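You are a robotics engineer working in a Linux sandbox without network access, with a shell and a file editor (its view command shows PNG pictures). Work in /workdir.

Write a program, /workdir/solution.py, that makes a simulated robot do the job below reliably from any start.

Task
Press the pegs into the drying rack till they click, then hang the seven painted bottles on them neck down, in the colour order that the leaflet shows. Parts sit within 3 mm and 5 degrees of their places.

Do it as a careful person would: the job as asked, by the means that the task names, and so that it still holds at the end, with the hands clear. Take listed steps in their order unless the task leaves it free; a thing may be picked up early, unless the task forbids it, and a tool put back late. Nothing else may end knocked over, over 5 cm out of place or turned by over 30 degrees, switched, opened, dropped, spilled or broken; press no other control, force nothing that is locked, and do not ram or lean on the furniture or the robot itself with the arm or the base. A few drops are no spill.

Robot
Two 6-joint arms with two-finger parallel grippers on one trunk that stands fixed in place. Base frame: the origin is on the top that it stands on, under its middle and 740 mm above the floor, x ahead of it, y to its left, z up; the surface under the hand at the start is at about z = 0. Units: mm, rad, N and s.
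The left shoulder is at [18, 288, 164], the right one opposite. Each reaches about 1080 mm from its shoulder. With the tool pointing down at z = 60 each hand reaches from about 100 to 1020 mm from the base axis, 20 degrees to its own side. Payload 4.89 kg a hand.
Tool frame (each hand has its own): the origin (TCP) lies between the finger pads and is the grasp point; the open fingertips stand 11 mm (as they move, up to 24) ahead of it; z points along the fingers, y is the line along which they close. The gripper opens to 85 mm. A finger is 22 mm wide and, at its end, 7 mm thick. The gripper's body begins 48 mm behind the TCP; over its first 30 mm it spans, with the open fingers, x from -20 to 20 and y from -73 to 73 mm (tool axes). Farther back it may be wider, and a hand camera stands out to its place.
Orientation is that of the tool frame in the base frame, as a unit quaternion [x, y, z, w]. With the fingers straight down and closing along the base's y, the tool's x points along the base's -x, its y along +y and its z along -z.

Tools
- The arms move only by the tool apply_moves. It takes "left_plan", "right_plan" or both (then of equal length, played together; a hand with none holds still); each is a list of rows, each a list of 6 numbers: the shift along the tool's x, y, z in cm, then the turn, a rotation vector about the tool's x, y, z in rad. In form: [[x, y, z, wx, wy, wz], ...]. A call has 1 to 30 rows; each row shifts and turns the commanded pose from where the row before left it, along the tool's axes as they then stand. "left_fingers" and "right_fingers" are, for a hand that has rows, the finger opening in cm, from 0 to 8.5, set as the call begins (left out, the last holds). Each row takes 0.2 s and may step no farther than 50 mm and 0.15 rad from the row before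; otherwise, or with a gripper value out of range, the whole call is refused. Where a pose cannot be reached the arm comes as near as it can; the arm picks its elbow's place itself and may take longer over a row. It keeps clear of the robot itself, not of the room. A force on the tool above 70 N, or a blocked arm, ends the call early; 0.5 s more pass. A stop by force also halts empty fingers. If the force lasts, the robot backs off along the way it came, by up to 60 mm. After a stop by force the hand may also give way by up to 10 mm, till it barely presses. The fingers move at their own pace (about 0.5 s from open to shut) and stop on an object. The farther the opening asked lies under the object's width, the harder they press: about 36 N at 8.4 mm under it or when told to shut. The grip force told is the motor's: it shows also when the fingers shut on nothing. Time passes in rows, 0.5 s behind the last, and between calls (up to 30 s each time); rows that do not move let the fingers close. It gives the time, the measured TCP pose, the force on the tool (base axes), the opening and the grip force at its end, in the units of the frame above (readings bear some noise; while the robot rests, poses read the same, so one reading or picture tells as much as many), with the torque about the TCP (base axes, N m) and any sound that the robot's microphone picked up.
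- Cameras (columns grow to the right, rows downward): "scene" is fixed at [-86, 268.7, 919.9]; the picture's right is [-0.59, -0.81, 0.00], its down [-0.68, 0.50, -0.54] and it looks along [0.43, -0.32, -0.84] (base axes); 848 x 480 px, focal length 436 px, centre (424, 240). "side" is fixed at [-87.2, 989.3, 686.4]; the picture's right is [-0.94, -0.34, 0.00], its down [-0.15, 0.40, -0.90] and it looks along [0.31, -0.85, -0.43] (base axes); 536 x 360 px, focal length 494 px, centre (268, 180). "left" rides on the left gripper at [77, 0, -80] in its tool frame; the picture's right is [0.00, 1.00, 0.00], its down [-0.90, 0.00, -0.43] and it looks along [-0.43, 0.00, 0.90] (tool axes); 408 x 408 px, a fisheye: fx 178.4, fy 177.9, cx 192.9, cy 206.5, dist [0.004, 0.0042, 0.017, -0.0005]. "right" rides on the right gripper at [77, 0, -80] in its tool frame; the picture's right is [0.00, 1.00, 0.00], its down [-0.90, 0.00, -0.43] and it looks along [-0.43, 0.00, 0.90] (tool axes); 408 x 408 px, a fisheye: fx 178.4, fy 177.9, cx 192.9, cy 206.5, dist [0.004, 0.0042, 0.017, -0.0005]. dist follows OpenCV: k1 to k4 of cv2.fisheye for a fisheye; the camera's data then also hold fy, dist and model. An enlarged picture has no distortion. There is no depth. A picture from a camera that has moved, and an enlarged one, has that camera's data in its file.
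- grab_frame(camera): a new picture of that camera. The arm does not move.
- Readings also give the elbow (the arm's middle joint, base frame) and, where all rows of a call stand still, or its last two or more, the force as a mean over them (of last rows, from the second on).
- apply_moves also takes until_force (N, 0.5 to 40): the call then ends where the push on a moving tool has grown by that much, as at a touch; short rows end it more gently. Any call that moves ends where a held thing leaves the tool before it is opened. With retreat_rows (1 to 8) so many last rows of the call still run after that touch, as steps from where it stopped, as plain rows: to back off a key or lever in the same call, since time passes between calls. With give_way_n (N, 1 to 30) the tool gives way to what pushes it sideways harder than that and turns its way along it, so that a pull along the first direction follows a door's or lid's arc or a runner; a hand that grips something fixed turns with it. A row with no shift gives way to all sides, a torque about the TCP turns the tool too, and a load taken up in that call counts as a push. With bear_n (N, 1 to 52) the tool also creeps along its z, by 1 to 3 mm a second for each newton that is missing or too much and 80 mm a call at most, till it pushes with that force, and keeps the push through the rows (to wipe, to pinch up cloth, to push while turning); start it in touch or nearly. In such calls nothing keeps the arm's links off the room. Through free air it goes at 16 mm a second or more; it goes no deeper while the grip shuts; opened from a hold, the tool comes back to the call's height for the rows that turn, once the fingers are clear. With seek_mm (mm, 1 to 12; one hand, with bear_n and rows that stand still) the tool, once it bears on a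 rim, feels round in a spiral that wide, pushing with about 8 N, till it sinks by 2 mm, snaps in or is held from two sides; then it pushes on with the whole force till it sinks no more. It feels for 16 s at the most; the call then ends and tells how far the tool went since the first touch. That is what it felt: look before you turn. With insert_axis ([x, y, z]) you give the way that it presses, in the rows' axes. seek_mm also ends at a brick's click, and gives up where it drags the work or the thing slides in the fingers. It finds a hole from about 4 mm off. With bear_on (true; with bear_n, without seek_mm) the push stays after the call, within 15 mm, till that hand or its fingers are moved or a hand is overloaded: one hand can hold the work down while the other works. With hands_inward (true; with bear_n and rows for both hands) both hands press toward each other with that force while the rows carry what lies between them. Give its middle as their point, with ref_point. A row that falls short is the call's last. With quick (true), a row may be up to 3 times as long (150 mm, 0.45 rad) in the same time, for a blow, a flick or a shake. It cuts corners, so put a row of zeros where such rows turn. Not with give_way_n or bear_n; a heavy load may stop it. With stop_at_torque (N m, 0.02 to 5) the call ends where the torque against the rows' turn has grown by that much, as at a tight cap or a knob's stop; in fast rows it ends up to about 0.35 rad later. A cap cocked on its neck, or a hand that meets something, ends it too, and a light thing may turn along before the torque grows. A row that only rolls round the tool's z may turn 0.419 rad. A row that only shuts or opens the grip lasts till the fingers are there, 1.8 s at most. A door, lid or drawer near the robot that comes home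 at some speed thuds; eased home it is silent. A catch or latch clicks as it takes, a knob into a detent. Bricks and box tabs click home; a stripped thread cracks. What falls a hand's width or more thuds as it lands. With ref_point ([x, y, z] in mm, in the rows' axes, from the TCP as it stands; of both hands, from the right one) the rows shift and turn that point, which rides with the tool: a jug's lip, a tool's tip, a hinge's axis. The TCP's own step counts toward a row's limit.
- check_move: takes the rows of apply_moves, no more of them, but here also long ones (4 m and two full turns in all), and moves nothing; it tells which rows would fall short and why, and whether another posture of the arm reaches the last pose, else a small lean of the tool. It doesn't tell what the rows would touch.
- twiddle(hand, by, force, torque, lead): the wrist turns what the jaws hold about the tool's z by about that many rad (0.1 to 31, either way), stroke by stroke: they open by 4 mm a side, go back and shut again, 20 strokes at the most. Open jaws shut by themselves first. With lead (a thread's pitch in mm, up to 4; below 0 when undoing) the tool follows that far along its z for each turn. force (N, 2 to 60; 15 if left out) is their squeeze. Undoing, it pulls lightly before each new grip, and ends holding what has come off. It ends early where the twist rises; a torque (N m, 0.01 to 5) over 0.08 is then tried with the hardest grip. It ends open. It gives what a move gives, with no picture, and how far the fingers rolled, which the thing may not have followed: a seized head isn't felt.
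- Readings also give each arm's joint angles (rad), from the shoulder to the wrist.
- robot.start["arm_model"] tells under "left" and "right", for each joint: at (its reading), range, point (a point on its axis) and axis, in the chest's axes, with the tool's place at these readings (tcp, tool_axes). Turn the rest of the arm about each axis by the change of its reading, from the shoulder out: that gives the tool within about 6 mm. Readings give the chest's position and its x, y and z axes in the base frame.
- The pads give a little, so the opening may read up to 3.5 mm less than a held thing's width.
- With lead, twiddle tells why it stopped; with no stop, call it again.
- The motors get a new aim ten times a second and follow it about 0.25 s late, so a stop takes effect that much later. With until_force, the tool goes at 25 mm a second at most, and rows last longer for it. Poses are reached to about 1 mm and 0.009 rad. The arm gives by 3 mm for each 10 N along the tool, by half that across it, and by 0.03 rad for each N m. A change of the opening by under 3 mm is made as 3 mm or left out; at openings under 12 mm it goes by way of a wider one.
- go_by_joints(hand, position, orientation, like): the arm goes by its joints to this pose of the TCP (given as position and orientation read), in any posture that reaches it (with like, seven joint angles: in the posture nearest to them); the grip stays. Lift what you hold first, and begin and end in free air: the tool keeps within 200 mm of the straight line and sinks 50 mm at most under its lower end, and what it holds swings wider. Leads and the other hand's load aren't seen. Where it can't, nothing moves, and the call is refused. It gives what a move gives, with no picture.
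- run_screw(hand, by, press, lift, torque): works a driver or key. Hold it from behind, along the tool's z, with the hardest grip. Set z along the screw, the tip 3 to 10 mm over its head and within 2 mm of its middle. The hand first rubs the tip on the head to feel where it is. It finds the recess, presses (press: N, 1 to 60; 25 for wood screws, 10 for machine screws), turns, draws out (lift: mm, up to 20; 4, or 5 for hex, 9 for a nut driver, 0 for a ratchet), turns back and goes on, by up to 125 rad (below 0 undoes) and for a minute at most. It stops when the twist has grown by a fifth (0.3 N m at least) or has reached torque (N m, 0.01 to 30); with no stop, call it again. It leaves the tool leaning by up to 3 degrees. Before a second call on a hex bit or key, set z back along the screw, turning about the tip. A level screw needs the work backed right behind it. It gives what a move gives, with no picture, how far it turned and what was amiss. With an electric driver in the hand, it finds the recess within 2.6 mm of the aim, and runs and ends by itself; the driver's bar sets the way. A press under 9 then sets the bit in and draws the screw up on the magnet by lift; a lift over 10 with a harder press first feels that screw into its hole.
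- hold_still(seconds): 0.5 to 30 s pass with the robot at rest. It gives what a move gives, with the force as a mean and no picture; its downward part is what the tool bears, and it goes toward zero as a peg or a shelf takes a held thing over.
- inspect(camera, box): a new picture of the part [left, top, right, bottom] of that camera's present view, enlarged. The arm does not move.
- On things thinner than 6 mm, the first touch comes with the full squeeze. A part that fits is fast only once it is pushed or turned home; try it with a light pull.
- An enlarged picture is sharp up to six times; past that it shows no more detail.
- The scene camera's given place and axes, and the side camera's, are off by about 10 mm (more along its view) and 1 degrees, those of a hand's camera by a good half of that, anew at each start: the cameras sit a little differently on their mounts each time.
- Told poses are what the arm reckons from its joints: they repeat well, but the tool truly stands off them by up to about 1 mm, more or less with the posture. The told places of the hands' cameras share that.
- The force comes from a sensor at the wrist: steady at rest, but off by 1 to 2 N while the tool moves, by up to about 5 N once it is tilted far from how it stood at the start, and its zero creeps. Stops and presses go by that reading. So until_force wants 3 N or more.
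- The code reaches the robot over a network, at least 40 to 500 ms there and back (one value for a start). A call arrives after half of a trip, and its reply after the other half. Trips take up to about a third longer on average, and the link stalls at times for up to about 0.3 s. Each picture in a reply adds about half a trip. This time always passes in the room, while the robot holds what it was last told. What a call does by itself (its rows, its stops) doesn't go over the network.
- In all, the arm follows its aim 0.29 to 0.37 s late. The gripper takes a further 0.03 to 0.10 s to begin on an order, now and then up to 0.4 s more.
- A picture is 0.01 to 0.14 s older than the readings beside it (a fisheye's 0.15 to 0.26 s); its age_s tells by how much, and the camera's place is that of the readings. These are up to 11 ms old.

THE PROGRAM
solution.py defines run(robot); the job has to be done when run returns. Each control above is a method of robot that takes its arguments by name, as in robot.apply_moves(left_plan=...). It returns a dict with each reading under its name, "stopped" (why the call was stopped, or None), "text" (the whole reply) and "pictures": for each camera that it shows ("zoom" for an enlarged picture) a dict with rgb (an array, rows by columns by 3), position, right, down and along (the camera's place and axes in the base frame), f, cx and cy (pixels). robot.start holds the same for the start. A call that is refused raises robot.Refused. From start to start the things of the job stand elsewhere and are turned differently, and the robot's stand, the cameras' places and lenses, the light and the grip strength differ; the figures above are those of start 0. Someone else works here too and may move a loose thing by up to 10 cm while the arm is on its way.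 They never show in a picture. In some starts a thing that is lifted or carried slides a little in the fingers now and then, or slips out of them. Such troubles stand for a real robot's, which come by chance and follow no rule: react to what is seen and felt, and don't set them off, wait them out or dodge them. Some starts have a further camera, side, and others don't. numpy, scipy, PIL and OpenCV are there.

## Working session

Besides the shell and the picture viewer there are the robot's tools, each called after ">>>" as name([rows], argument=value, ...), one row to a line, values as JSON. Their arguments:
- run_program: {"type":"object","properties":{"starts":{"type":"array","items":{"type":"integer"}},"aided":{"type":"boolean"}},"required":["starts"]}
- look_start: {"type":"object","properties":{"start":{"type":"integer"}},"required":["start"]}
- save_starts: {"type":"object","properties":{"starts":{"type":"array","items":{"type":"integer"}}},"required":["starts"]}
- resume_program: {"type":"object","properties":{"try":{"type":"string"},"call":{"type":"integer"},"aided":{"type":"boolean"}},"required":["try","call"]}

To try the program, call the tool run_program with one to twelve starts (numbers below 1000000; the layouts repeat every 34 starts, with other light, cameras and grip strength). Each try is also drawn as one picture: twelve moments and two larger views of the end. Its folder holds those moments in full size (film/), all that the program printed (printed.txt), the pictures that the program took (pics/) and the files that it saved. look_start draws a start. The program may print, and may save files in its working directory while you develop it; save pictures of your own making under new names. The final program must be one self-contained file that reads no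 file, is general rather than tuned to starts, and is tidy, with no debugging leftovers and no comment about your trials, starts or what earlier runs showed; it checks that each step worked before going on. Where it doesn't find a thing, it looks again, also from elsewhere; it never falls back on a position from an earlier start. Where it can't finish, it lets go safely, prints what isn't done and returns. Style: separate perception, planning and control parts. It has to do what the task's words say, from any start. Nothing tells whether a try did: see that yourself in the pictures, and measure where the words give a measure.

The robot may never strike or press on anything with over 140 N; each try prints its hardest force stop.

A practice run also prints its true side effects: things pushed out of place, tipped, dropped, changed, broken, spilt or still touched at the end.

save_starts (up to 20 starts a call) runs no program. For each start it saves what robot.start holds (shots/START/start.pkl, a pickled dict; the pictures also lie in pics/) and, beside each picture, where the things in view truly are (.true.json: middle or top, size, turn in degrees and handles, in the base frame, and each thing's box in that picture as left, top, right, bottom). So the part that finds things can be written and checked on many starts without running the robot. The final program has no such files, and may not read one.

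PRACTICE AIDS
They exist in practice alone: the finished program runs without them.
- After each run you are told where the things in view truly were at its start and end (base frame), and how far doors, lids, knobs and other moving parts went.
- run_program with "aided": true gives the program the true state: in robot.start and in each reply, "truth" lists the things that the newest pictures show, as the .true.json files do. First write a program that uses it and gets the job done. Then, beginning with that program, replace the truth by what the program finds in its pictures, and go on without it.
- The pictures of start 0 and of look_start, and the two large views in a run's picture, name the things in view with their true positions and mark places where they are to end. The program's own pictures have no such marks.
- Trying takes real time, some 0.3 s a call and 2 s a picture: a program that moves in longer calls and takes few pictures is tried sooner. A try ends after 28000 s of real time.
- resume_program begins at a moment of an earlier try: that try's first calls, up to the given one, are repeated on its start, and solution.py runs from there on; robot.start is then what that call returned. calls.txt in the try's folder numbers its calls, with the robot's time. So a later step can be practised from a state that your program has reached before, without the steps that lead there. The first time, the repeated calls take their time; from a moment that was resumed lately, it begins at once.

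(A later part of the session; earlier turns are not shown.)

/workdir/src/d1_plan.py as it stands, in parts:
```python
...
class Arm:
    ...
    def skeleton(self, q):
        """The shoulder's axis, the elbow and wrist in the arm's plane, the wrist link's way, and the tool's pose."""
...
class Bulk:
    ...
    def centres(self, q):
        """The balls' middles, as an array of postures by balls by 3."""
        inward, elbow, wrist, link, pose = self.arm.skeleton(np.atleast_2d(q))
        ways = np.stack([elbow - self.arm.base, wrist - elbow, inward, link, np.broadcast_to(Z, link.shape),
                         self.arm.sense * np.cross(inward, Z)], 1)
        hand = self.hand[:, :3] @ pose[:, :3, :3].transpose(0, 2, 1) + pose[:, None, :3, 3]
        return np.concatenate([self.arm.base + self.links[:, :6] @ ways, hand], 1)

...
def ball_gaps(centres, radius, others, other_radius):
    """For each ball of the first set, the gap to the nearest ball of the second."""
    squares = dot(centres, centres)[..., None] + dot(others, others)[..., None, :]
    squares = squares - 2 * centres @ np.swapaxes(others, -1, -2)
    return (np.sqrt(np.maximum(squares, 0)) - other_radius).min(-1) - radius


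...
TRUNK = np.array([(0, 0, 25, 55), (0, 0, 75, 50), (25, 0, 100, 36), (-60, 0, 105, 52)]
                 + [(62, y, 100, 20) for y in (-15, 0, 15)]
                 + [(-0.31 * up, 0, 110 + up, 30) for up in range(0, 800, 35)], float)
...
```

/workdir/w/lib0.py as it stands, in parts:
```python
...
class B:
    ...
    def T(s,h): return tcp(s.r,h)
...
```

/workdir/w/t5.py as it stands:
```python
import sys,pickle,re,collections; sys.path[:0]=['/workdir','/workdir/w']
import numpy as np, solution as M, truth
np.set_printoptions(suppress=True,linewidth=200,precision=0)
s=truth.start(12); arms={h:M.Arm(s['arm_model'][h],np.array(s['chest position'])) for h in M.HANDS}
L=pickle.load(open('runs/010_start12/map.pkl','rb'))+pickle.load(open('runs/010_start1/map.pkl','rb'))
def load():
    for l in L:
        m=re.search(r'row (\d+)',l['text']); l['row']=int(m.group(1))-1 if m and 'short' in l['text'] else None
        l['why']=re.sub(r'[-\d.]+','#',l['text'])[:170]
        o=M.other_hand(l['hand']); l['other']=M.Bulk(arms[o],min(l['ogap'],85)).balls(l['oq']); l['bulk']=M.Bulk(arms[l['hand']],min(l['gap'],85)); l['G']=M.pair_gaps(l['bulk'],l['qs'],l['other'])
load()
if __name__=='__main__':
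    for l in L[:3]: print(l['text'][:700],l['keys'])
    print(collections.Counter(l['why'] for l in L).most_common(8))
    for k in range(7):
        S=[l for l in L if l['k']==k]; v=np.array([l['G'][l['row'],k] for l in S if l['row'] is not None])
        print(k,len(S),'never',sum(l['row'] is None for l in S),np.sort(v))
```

```bash
cd /workdir; cat > w/t6.py <<'E'
from t5 import *
for l in L:
    if l['row'] is None: continue
    G=l['G'][l['row']]; k=l['k']
    if (k in(0,1) and G[k]>12) or (k in (2,3) and G[k]>22) or (k in(4,5) and G[k]>20) or (k==6 and G[k]>4):
        q=l['qs'][l['row']]; inward,elbow,wrist,link,T=arms[l['hand']].skeleton(q)
        c=l['bulk'].centres(q)[0]; g=M.ball_gaps(c,l['bulk'].radius,M.TRUNK[:,:3],M.TRUNK[:,3]); i=g.argmin()
        print(k,l['hand'][0],l['row'],G,'q',np.round(q*100),'elbow',elbow,'wrist',wrist,'tcp',T[:3,3],'near',c[i],re.search(r'\(row \d+: ([^;]*);([^;]*)',l['text']).groups())
E
cd w; sed -i "s#'runs/#'/workdir/runs/#g" t5.py; python3 t6.py | sed 's/the arm would meet//; s/  */ /g'
```

```text
3 r 10 [210. 315. -3. 26. 385. 506. 721.] q [ -5. 21. 219. 34. 175. -64.] elbow [ 147. -425. 580.] wrist [ 412. -439. 292.] tcp [ 160. -333. 315.] near [ 44. -236. 139.] (" the robot's body", ' short by 5.0 mm and 0.052 rad')
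0 r 20 [ 15. 52. 266. 76. 113. -1. 273.] q [138. 15. 188. 323. 209. 131.] elbow [ 72. -357. 584.] wrist [141. -12. 410.] tcp [171. 219. 427.] near [ 8. 6. 390.] (' the other arm', ' short by 4.0 mm and 0.017 rad')
2 r 17 [209. 355. 26. 51. 343. 582. 807.] q [-39. -20. 251. 148. 203. -27.] elbow [ -18. -388. 581.] wrist [ 249. -498. 315.] tcp [ 173. -437. 95.] near [ 106. -241. 139.] (" the robot's body", ' short by 5.0 mm and 0.017 rad')
1 r 20 [179. 14. 262. 108. 323. 177. 472.] q [128. -13. 100. 114. 79. -5.] elbow [ 44. -475. 585.] wrist [ 128. -188. 839.] tcp [-123. 35. 701.] near [-148. 34. 705.] (" the robot's body", ' short by 5.0 mm and 0.017 rad')
0 r 4 [137. 111. 261. 105. 98. 5. 301.] q [113. 22. 176. 199. 116. 34.] elbow [ 100. -337. 579.] wrist [254. -11. 425.] tcp [ 90. 182. 205.] near [ 69. 102. 308.] (' the other arm', ' short by 7.0 mm and 0.0 rad')
0 r 21 [ 14. 69. 53. -7. 190. 262. 541.] q [113. 51. 224. -58. 172. -52.] elbow [ 148. -233. 535.] wrist [213. -96. 173.] tcp [ 101. -104. 427.] near [101. -19. 169.] (" the robot's body", ' short by 4.0 mm and 0.017 rad')
0 r 5 [ 62. 108. 261. 92. 72. 10. 354.] q [126. 27. 184. 224. 127. -78.] elbow [ 94. -312. 574.] wrist [195. 9. 372.] tcp [ 39. 193. 156.] near [ 61. 28. 369.] (' the other arm', ' short by 48.0 mm and 0.14 rad')
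2 l 11 [220. 213. 28. 54. 345. 328. 572.] q [ 66. -61. 222. 63. 212. 112.] elbow [-133. 571. 511.] wrist [175. 329. 497.] tcp [ 80. 394. 298.] near [-25. 254. 165.] (" the robot's body", ' short by 4.0 mm and 0.017 rad')
1 l 16 [168. 22. 264. 118. 288. 147. 436.] q [123. -31. 151. 219. 68. -97.] elbow [ 17. 543. 568.] wrist [138. 199. 712.] tcp [-106. -80. 713.] near [-121. -16. 708.] (" the robot's body", ' short by 7.0 mm and 0.017 rad')
1 l 19 [176. 15. 183. 108. 334. 132. 471.] q [114. -62. 228. 289. 99. 26.] elbow [-42. 644. 510.] wrist [120. 289. 475.] tcp [-30. -26. 502.] near [-75. 16. 528.] (" the robot's body", ' short by 5.0 mm and 0.017 rad')
2 l 13 [223. 219. 24. 59. 343. 344. 567.] q [ 60. -49. 223. 65. 202. 206.] elbow [-105. 533. 539.] wrist [214. 314. 472.] tcp [ 76. 374. 283.] near [-22. 254. 139.] (" the robot's body", ' short by 7.0 mm and 0.052 rad')
0 l 5 [ 63. 83. 241. 107. 128. 14. 386.] q [ 122. 14. 200. 248. 127. -135.] elbow [ 81. 363. 585.] wrist [196. 53. 374.] tcp [ 62. -179. 189.] near [ 63. 26. 367.] (' the other arm', ' short by 57.0 mm and 0.209 rad')
0 l 5 [ 62. 86. 251. 104. 92. 14. 381.] q [122. 30. 192. 236. 99. -77.] elbow [102. 303. 571.] wrist [209. 10. 333.] tcp [ 0. -201. 147.] near [ 75. -15. 330.] (' the other arm', ' short by 79.0 mm and 0.209 rad')
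0 l 5 [ 66. 139. 261. 52. 54. 6. 339.] q [131. 21. 172. 191. 224. 15.] elbow [ 83. 333. 579.] wrist [176. -22. 441.] tcp [ 216. -110. 249.] near [ 41. -35. 442.] (' the other arm', ' short by 54.0 mm and 0.122 rad')
0 l 11 [ 45. 121. 250. 92. 120. 3. 377.] q [117. 51. 200. 337. 187. 120.] elbow [141. 230. 535.] wrist [232. 17. 219.] tcp [ 268. -230. 145.] near [103. -23. 203.] (' the other arm', ' short by 6.0 mm and 0.017 rad')
5 r 17 [206. 213. 79. 102. 213. 25. 158.] q [ 6. 59. 211. 15. 98. 216.] elbow [ 295. -405. 518.] wrist [ 463. -394. 164.] tcp [ 251. -139. 275.] near [ 48. -237. 128.] (' the other arm', ' short by 4.0 mm and 0.07 rad')
6 r 23 [204. 409. 210. 97. 209. -6. 5.] q [ 24. -25. 217. 289. 173. 72.] elbow [ -43. -445. 576.] wrist [ 315. -358. 441.] tcp [ 539. -206. 387.] near [ 42. -236. 139.] (' the other arm', ' short by 4.0 mm and 0.017 rad')
5 l 18 [188. 485. 260. 105. 77. 23. -1.] q [ 71. 61. 105. 327. 139. 140.] elbow [244. 261. 513.] wrist [540. 7. 476.] tcp [ 603. -280. 585.] near [ 62. 236. 338.] (' the other arm', ' short by 8.0 mm and 0.017 rad')
5 l 14 [197. 176. 259. 123. 215. 34. 196.] q [ 112. 4. 122. 154. 97. -191.] elbow [ 68. 403. 589.] wrist [230. 66. 707.] tcp [ 51. -186. 542.] near [ 53. -121. 553.] (' the other arm', ' short by 4.0 mm and 0.017 rad')
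4 l 4 [175. 204. 91. 27. 96. 40. 5.] q [ 90. 32. 124. 2. 177. 127.] elbow [144. 314. 567.] wrist [387. 7. 568.] tcp [175. 137. 462.] near [ 24. 219. 567.] (' the other arm', ' short by 25.0 mm and 0.157 rad')
4 l 17 [134. 141. 226. 118. 20. 72. 341.] q [138. 43. 97. 363. 125. 107.] elbow [ 94. 245. 550.] wrist [ 168. -134. 616.] tcp [ -16. -294. 835.] near [-56. 216. 550.] (' the other arm', ' short by 3.0 mm and 0.0 rad')
4 l 16 [121. 166. 246. 81. 25. 37. 291.] q [135. 47. 103. 341. 151. -72.] elbow [101. 232. 543.] wrist [ 185. -150. 571.] tcp [ 81. -373. 744.] near [-48. 199. 543.] (' the other arm', ' short by 4.0 mm and 0.0 rad')
2 r 12 [162. 191. 26. 108. 390. 384. 639.] q [ -6. -60. 225. 76. 119. 47.] elbow [-179. -406. 515.] wrist [ 211. -429. 482.] tcp [ 111. -199. 264.] near [-171. -254. 515.] (" the robot's body", ' short by 4.0 mm and 0.017 rad')
1 r 21 [105. 15. 260. 107. 118. 42. 359.] q [132. -8. 152. 142. 78. -20.] elbow [ 52. -453. 588.] wrist [148. -77. 640.] tcp [-125. 94. 468.] near [-63. -6. 529.] (" the robot's body", ' short by 5.0 mm and 0.017 rad')
1 r 4 [175. 134. 264. 104. 215. 8. 320.] q [105. -26. 172. 221. 105. 15.] elbow [ 5. -516. 575.] wrist [ 198. -178. 621.] tcp [ 85. 136. 536.] near [ 58. 8. 548.] (' the other arm', ' short by 41.0 mm and 0.105 rad')
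1 r 5 [115. 67. 212. 124. 243. 27. 375.] q [ 114. -27. 218. 321. 103. -183.] elbow [ 13. -521. 574.] wrist [ 168. -187. 441.] tcp [ 29. 127. 480.] near [ -0. 26. 498.] (' the other arm', ' short by 62.0 mm and 0.314 rad')
1 r 11 [124. 43. 263. 55. 51. 15. 409.] q [123. 44. 168. 104. 211. -1.] elbow [ 121. -249. 548.] wrist [232. 66. 342.] tcp [176. -60. 156.] near [109. -12. 160.] (' the other arm', ' short by 4.0 mm and 0.017 rad')
0 r 5 [ 61. -11. 114. 124. 197. 240. 599.] q [113. 20. 213. 32. 81. 76.] elbow [ 96. -343. 580.] wrist [216. -87. 309.] tcp [-142. -141. 294.] near [-61. -37. 300.] (" the robot's body", ' short by 24.0 mm and 0.157 rad')
0 r 11 [ 46. 120. 257. 61. 99. 21. 364.] q [128. 21. 191. 264. 187. -35.] elbow [ 86. -335. 580.] wrist [183. -15. 375.] tcp [180. 196. 223.] near [ 49. 6. 364.] (' the other arm', ' short by 4.0 mm and 0.0 rad')
0 r 8 [ 53. 106. 261. 43. 74. 26. 363.] q [135. 5. 175. 194. 200. -79.] elbow [ 65. -400. 589.] wrist [149. -28. 499.] tcp [145. 106. 295.] near [ 13. -19. 496.] (' the other arm', ' short by 6.0 mm and 0.017 rad')
0 r 5 [ 62. 82. 239. 122. 126. 13. 390.] q [ 121. 18. 200. 248. 114. -184.] elbow [ 87. -349. 582.] wrist [201. -49. 357.] tcp [ 37. 184. 176.] near [ 68. -21. 351.] (' the other arm', ' short by 102.0 mm and 0.436 rad')
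0 r 5 [ 61. 94. 259. 83. 69. 19. 352.] q [ 133. 16. 172. 161. 198. -174.] elbow [ 76. -353. 583.] wrist [165. 10. 464.] tcp [137. 53. 223.] near [ 30. 21. 470.] (' the other arm', ' short by 44.0 mm and 0.297 rad')
0 r 5 [ 63. 94. 236. 110. 130. -1. 404.] q [118. 25. 203. 264. 146. 108.] elbow [ 99. -324. 576.] wrist [212. -49. 321.] tcp [132. 177. 131.] near [ 80. -17. 314.] (' the other arm', ' short by 44.0 mm and 0.052 rad')
0 r 13 [ 37. 55. 265. 53. 134. 39. 278.] q [138. -4. 188. 289. 230. 155.] elbow [ 57. -436. 589.] wrist [128. -65. 484.] tcp [194. 132. 480.] near [ -5. -51. 465.] (' the other arm', ' short by 6.0 mm and 0.017 rad')
1 l 18 [149. 20. 262. 112. 323. 169. 484.] q [140. -19. 111. 110. 125. 129.] elbow [ 46. 499. 581.] wrist [100. 193. 820.] tcp [-83. 18. 613.] near [-98. -3. 600.] (" the robot's body", ' short by 4.0 mm and 0.0 rad')
1 l 17 [113. 20. 261. 103. 48. 34. 300.] q [127. 14. 156. 118. 103. -79.] elbow [ 78. 362. 585.] wrist [194. -8. 532.] tcp [-58. -68. 302.] near [-60. -60. 350.] (' the other arm', ' short by 9.0 mm and 0.017 rad')
0 l 10 [ 48. 86. 269. 22. 78. 11. 242.] q [140. 4. 160. 252. 247. 245.] elbow [ 63. 401. 589.] wrist [129. 16. 560.] tcp [ 214. -152. 540.] near [ -5. 7. 543.] (' the other arm', ' short by 5.0 mm and 0.017 rad')
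0 l 5 [ 61. 62. 261. 120. 66. 24. 335.] q [ 132. 10. 174. 195. 116. -164.] elbow [ 71. 378. 587.] wrist [164. 12. 481.] tcp [ -30. -164. 271.] near [ 28. 1. 479.] (' the other arm', ' short by 21.0 mm and 0.087 rad')
0 l 5 [ 62. 81. 232. 99. 136. 23. 405.] q [118. 21. 205. 257. 115. 204.] elbow [ 93. 339. 580.] wrist [207. 58. 332.] tcp [ 53. -181. 152.] near [ 75. 27. 325.] (' the other arm', ' short by 19.0 mm and 0.035 rad')
0 l 5 [ 65. 110. 248. 94. 126. 0. 376.] q [123. 11. 196. 258. 122. 215.] elbow [ 76. 374. 586.] wrist [192. 51. 397.] tcp [ 55. -209. 247.] near [ 60. 24. 386.] (' the other arm', ' short by 77.0 mm and 0.175 rad')
0 l 10 [ 45. 102. 219. 86. 163. 6. 419.] q [119. 23. 214. 304. 149. 204.] elbow [ 96. 328. 577.] wrist [196. 76. 294.] tcp [ 136. -192. 165.] near [ 65. 43. 281.] (' the other arm', ' short by 7.0 mm and 0.017 rad')
0 l 13 [ 37. 110. 264. 66. 87. 13. 363.] q [134. 16. 183. 245. 190. 0.] elbow [ 76. 353. 583.] wrist [158. 5. 423.] tcp [ 148. -193. 261.] near [ 23. -7. 413.] (' the other arm', ' short by 5.0 mm and 0.0 rad')
5 r 18 [206. 253. 139. 98. 209. 21. 184.] q [ 9. 59. 181. 43. 103. -50.] elbow [ 296. -399. 517.] wrist [ 559. -375. 227.] tcp [ 307. -138. 217.] near [ 43. -238. 128.] (' the other arm', ' short by 5.0 mm and 0.035 rad')
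5 r 17 [206. 719. 275. 26. 211. 25. 231.] q [ 8. 58. 126. 281. 217. -97.] elbow [ 294. -401. 519.] wrist [ 670. -371. 411.] tcp [ 890. -356. 380.] near [ 45. -238. 128.] (' the other arm', ' short by 5.0 mm and 0.017 rad')
6 r 21 [204. 368. 203. 109. 223. -2. 13.] q [ 23. -15. 219. 257. 107. 168.] elbow [ -3. -435. 584.] wrist [ 339. -355. 409.] tcp [472. -68. 278.] near [ 19. -242. 128.] (' the other arm', ' short by 3.0 mm and 0.0 rad')
5 l 13 [210. 184. 261. 121. 144. 23. 153.] q [105. 15. 128. 119. 55. -94.] elbow [ 92. 364. 584.] wrist [286. 28. 638.] tcp [ 26. -200. 491.] near [ 30. -169. 527.] (' the other arm', ' short by 6.0 mm and 0.017 rad')
4 l 5 [ 99. 46. 41. 26. 62. 13. 172.] q [124. 55. 141. -33. 144. -71.] elbow [133. 209. 526.] wrist [ 251. -134. 377.] tcp [ 15. 45. 459.] near [ 19. -12. 368.] (' the other arm', ' short by 102.0 mm and 0.454 rad')
4 l 18 [119. 78. 47. 1. 22. 34. 203.] q [ 136. 48. 113. -33. 184. -178.] elbow [101. 230. 542.] wrist [ 184. -153. 528.] tcp [ 61. 80. 518.] near [ 15. -14. 496.] (' the other arm', ' short by 3.0 mm and 0.017 rad')
```

```bash
cd /workdir && ls -la . src w && wc -l src/* && cat src/a_head.py src/b_parts.py src/c1_view.py
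```

```text
.:
total 92
drwxr-xr-x  8 agent agent  4096 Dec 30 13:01 .
drwxr-xr-x 22 root  root   4096 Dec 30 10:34 ..
drwxr-xr-x  2 agent agent  4096 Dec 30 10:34 pics
drwxr-xr-x 26 agent agent  4096 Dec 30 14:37 runs
drwxr-xr-x 36 agent agent  4096 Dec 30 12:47 shots
-rw-r--r--  1 agent agent 60154 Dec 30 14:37 solution.py
drwxr-xr-x  2 agent agent  4096 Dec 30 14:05 src
drwxr-xr-x  3 agent agent  4096 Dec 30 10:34 start0
drwxr-xr-x  2 agent agent  4096 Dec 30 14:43 w

src:
total 76
drwxr-xr-x 2 agent agent  4096 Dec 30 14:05 .
drwxr-xr-x 8 agent agent  4096 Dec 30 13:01 ..
-rw-r--r-- 1 agent agent  2274 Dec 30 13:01 a_head.py
-rw-r--r-- 1 agent agent  3553 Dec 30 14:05 b_parts.py
-rw-r--r-- 1 agent agent  3770 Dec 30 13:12 c1_view.py
-rw-r--r-- 1 agent agent 16214 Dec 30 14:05 d1_plan.py
-rw-r--r-- 1 agent agent  9015 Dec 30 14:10 d2_grips.py
-rw-r--r-- 1 agent agent  1945 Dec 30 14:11 d3_choice.py
-rw-r--r-- 1 agent agent  7546 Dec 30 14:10 e_control.py
-rw-r--r-- 1 agent agent  5620 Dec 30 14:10 f_mover.py
-rw-r--r-- 1 agent agent  7406 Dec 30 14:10 h_handler.py

w:
total 17484
drwxr-xr-x 2 agent agent    4096 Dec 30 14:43 .
drwxr-xr-x 8 agent agent    4096 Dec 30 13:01 ..
-rw-r--r-- 1 agent agent 2061186 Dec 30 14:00 a.png
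-rw-r--r-- 1 agent agent 1778851 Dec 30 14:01 b.png
-rw-r--r-- 1 agent agent    2217 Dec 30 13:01 basic.py
-rw-r--r-- 1 agent agent    2597 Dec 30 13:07 cal0.py
-rw-r--r-- 1 agent agent    1273 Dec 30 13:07 cal1.py
-rw-r--r-- 1 agent agent     757 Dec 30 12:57 cam.py
-rw-r--r-- 1 agent agent    2876 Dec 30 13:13 collect.py
-rw-r--r-- 1 agent agent     611 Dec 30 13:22 data.py
-rw-r--r-- 1 agent agent    2171 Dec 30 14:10 fake.py
-rw-r--r-- 1 agent agent    2898 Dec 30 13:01 kin.py
-rw-r--r-- 1 agent agent     309 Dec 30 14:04 lib.py
-rw-r--r-- 1 agent agent    7389 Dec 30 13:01 lib0.py
-rw-r--r-- 1 agent agent   18314 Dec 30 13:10 lib1.py
-rw-r--r-- 1 agent agent 3920269 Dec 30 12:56 m0.png
-rw-r--r-- 1 agent agent 4881652 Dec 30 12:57 m1.png
-rw-r--r-- 1 agent agent 5122845 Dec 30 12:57 m2.png
-rwxr-xr-x 1 agent agent      55 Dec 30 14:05 mk.sh
-rw-r--r-- 1 agent agent     624 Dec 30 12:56 mont.py
-rw-r--r-- 1 agent agent     587 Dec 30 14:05 t1.py
-rw-r--r-- 1 agent agent    1969 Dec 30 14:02 t2.py
-rw-r--r-- 1 agent agent    1214 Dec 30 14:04 t3.py
-rw-r--r-- 1 agent agent     796 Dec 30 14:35 t4.py
-rw-r--r-- 1 agent agent    1147 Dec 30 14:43 t5.py
-rw-r--r-- 1 agent agent     572 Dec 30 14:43 t6.py
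-rw-r--r-- 1 agent agent    2811 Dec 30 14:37 task_map.py
-rw-r--r-- 1 agent agent    6859 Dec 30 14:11 task_truth.py
-rw-r--r-- 1 agent agent     688 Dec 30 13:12 truth.py
-rw-r--r-- 1 agent agent    1351 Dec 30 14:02 world.py
   81 src/a_head.py
  105 src/b_parts.py
   76 src/c1_view.py
  321 src/d1_plan.py
  199 src/d2_grips.py
   41 src/d3_choice.py
  155 src/e_control.py
  116 src/f_mover.py
  142 src/h_handler.py
 1236 total
"""Press the pegs into the drying rack and hang the painted bottles on them, neck down.

Units are mm, rad, N and s. A pose is a 4 x 4 matrix in the base frame.
"""
import itertools
from dataclasses import dataclass, field, replace

import cv2
import numpy as np
from scipy import ndimage, optimize
from scipy.spatial.transform import Rotation

X, Y, Z = np.eye(3)
HANDS = ("left", "right")


class Trouble(Exception):
    """A step did not work out."""


def unit(v):
    v = np.asarray(v, float)
    return v / np.maximum(np.linalg.norm(v, axis=-1, keepdims=True), 1e-12)


def dot(a, b):
    return np.sum(np.multiply(a, b), axis=-1)


def norm(v):
    return np.linalg.norm(v, axis=-1)


def heading(angle):
    """The level unit vector(s) at that angle from the base's x."""
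    return np.stack([np.cos(angle), np.sin(angle), np.zeros_like(angle)], -1)


def pose_of(position, x, z):
    """Pose(s) from an origin, a z axis and an x axis that is made square to it."""
    position, x, z = np.broadcast_arrays(np.asarray(position, float), x, unit(z))
    x = unit(x - dot(x, z)[..., None] * z)
    pose = np.zeros(z.shape[:-1] + (4, 4))
    pose[..., :3, :] = np.stack([x, np.cross(z, x), z, position], -1)
    pose[..., 3, 3] = 1
    return pose


def pose_from_vector(vector):
    """The pose with a shift vector[:3] and a rotation vector vector[3:6]."""
    pose = np.eye(4)
    pose[:3, :3] = Rotation.from_rotvec(vector[3:6]).as_matrix()
    pose[:3, 3] = vector[:3]
    return pose


def step_between(start, end):
    """Shift and rotation vector that lead from one pose to the other, in the first one's axes."""
    step = np.linalg.inv(start) @ end
    return np.r_[step[:3, 3], Rotation.from_matrix(step[:3, :3]).as_rotvec()]


def shifted(pose, shift):
    pose = np.array(pose)
    pose[..., :3, 3] += shift
    return pose


def place(pose, points):
    return np.asarray(points) @ pose[:3, :3].T + pose[:3, 3]


def across(axis):
    """Two unit vectors square to the axis and to each other; the first one is level."""
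    first = X if abs(axis[2]) > 0.999 else np.cross(Z, axis)
    first = unit(first - dot(first, axis) * axis)
    return first, np.cross(axis, first)


def angle_between(a, b):
    return np.arccos(np.clip(dot(unit(a), unit(b)), -1, 1))


# ======================================================================================
# The things of the job
# ======================================================================================

@dataclass(frozen=True)
class Shape:
    """A body of revolution, given as (height, radius) from its foot up."""

    name: str
    profile: tuple
    bore: float = 0.0

    @property
    def length(self):
        return self.profile[-1][0]

    @property
    def radius(self):
        return max(radius for _, radius in self.profile)

    def radius_at(self, height):
        return np.interp(height, *zip(*self.profile))


CORDIAL = Shape("cordial bottle", ((0, 21), (1, 23), (4, 24), (72, 24), (78, 23.4), (84, 21.2), (90, 18), (96, 15),
                                   (102, 12.6), (108, 11.5), (124, 11.5), (126, 12), (129, 12), (130, 11.2)), 9)
MINI = Shape("mini bottle", ((0, 17), (1, 19), (4, 20), (53, 20), (58, 19.5), (63, 18), (68, 15.6), (73, 13.2),
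                             (78, 11.8), (82, 11.5), (94, 11.5), (96, 12), (99, 12), (100, 11.2)), 9)
LONG_PEG = Shape("long peg", ((0, 3.5), (1.5, 5), (163.5, 5), (165, 3.5)))
SHORT_PEG = Shape("short peg", ((0, 3.5), (1.5, 5), (133.5, 5), (135, 3.5)))
BOTTLES = (CORDIAL, MINI)
PEGS = (LONG_PEG, SHORT_PEG)

RACK_SIZE = np.array([140.0, 300.0, 28.0])
HOLE_RADIUS, HOLE_DEPTH = 5.5, 20.0
# The places in the rack's frame (x toward the row of three), each row from the left, with what belongs there.
HOLES = np.array([[36, y, 0] for y in (70, 0, -70)] + [[-36, y, 0] for y in (105, 35, -35, -105)], float)
PEG_FOR = (LONG_PEG,) * 3 + (SHORT_PEG,) * 4
BOTTLE_FOR = (CORDIAL,) * 3 + (MINI,) * 4
BASE_THICKNESS = 4.0
BOARD_TOP = 9.0
HOLDER_TOP, HOLDER_FLOOR, HOLDER_WIDTH = 44.0, 12.0, 32.0


@dataclass(eq=False)
class Part:
    """A peg or a bottle: the middle of its foot, and the way from there to its other end."""

    shape: Shape
    foot: np.ndarray
    axis: np.ndarray
    colour: str = ""

    def point(self, height):
        return self.foot + np.multiply.outer(height, self.axis)

    @property
    def middle(self):
        return self.point(self.shape.length / 2)

    @property
    def end(self):
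        return self.point(self.shape.length)

    @property
    def lying(self):
        return abs(self.axis[2]) < 0.7

    def moved(self, pose):
        return replace(self, foot=place(pose, self.foot), axis=pose[:3, :3] @ self.axis)

    def reversed(self):
        return replace(self, foot=self.end, axis=-self.axis)

    def __str__(self):
        return f"{self.colour} {self.shape.name}".strip()


@dataclass
class Bench:
    """What is known of the table: the rack's top, the colour for each of its places, what is fixed as boxes (pose,
    half size), the loose parts, and by place the pegs and bottles that are in the rack."""

    rack: np.ndarray = None
    order: list = None
    boxes: dict = field(default_factory=dict)
    loose: list = field(default_factory=list)
    pegs: dict = field(default_factory=dict)
    bottles: dict = field(default_factory=dict)

    @property
    def parts(self):
        return [*self.loose, *self.pegs.values(), *self.bottles.values()]

    def hole(self, index):
        return place(self.rack, HOLES[index])

    def seated_peg(self, index):
        return Part(PEG_FOR[index], self.hole(index) - HOLE_DEPTH * Z, Z)

    def hung_bottle(self, index):
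        peg = self.pegs.get(index) or self.seated_peg(index)
        return Part(BOTTLE_FOR[index], peg.end + BASE_THICKNESS * peg.axis, -peg.axis, self.order[index])


# ======================================================================================
# Perception: pictures and their geometry
# ======================================================================================

class View:
    """A picture with its camera's geometry. A hand camera's told pose is corrected by fixes[camera]."""

    def __init__(self, picture, camera, fixes, balls):
        self.camera, self.fixes, self.balls = camera, fixes, balls
        self.rgb = np.asarray(picture["rgb"])
        self.told = np.eye(4)
        self.told[:3] = np.array([picture[key] for key in ("right", "down", "along", "position")]).T
        self.told[:3, :3] = Rotation.from_matrix(self.told[:3, :3]).as_matrix()
        self.focal = np.array([picture["f"], picture.get("fy", picture["f"])], float)
        self.centre = np.array([picture["cx"], picture["cy"]], float)
        self.dist = np.array(picture["dist"], float) if picture.get("model") == "fisheye" else None
        self.size = np.array(self.rgb.shape[1::-1])

    @property
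    def pose(self):
        return self.told @ self.fixes[self.camera] if self.camera in self.fixes else self.told

    @property
    def eye(self):
        return self.pose[:3, 3]

    def bent(self, angle):
        return angle * np.polyval(np.r_[self.dist[::-1], 1], angle ** 2)

    def project(self, points, pose=None):
        pose = self.pose if pose is None else pose
        local = (np.asarray(points) - pose[:3, 3]) @ pose[:3, :3]
        if self.dist is None:
            return self.centre + self.focal * local[..., :2] / np.maximum(local[..., 2:], 1e-3)
        aside = np.maximum(norm(local[..., :2]), 1e-9)
        return self.centre + self.focal * local[..., :2] * (self.bent(np.arctan2(aside, local[..., 2])) / aside)[..., None]

    def rays(self, pixels):
        flat = (np.asarray(pixels, float) - self.centre) / self.focal
        if self.dist is not None:
            aside, angles = np.maximum(norm(flat), 1e-9), np.linspace(0, 1.5, 300)
            flat = flat * (np.tan(np.interp(aside, self.bent(angles), angles)) / aside)[..., None]
        return unit(np.concatenate([flat, np.ones_like(flat[..., :1])], -1)) @ self.pose[:3, :3].T

    def on_level(self, pixels, height):
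        """Where the rays through these pixels meet the level plane at that height."""
        rays = self.rays(pixels)
        return self.eye + rays * ((height - self.eye[2]) / np.minimum(rays[..., 2:], -1e-3))

    def scale(self, point):
        """Pixels per mm at that point."""
        return self.focal[0] / norm(np.asarray(point) - self.eye)

    def holds(self, pixels, border=2):
        inside = ((pixels >= border) & (pixels <= self.size - 1 - border)).all(-1)
        return inside if self.dist is None else inside & (norm(pixels - self.centre) < 0.49 * self.size[0])


def sample(image, pixels):
    """The image's values at an array of pixel positions."""
    flat = np.asarray(pixels, np.float32).reshape(-1, 2)
    padded = np.zeros((-(-len(flat) // 1024) * 1024, 2), np.float32)
    padded[:len(flat)] = np.clip(flat, -1, 1e4)
    values = cv2.remap(image, padded.reshape(-1, 1024, 2), None, cv2.INTER_LINEAR, borderMode=cv2.BORDER_REPLICATE)
    return values.reshape((-1,) + image.shape[2:])[:len(flat)].reshape(np.shape(pixels)[:-1] + image.shape[2:])


def hidden(eye, points, balls):
    """Whether one of the balls (x, y, z, radius) lies on the line from the eye to each point."""
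    lines, offsets = np.asarray(points) - eye, balls[:, :3] - eye
    keep = norm(offsets) > balls[:, 3] + 12
    offsets, radius = offsets[keep], balls[keep, 3]
    along = unit(lines) @ offsets.T
    return ((along > 0) & (along < norm(lines)[..., None]) & (dot(offsets, offsets) - along ** 2 < radius ** 2)).any(-1)
```

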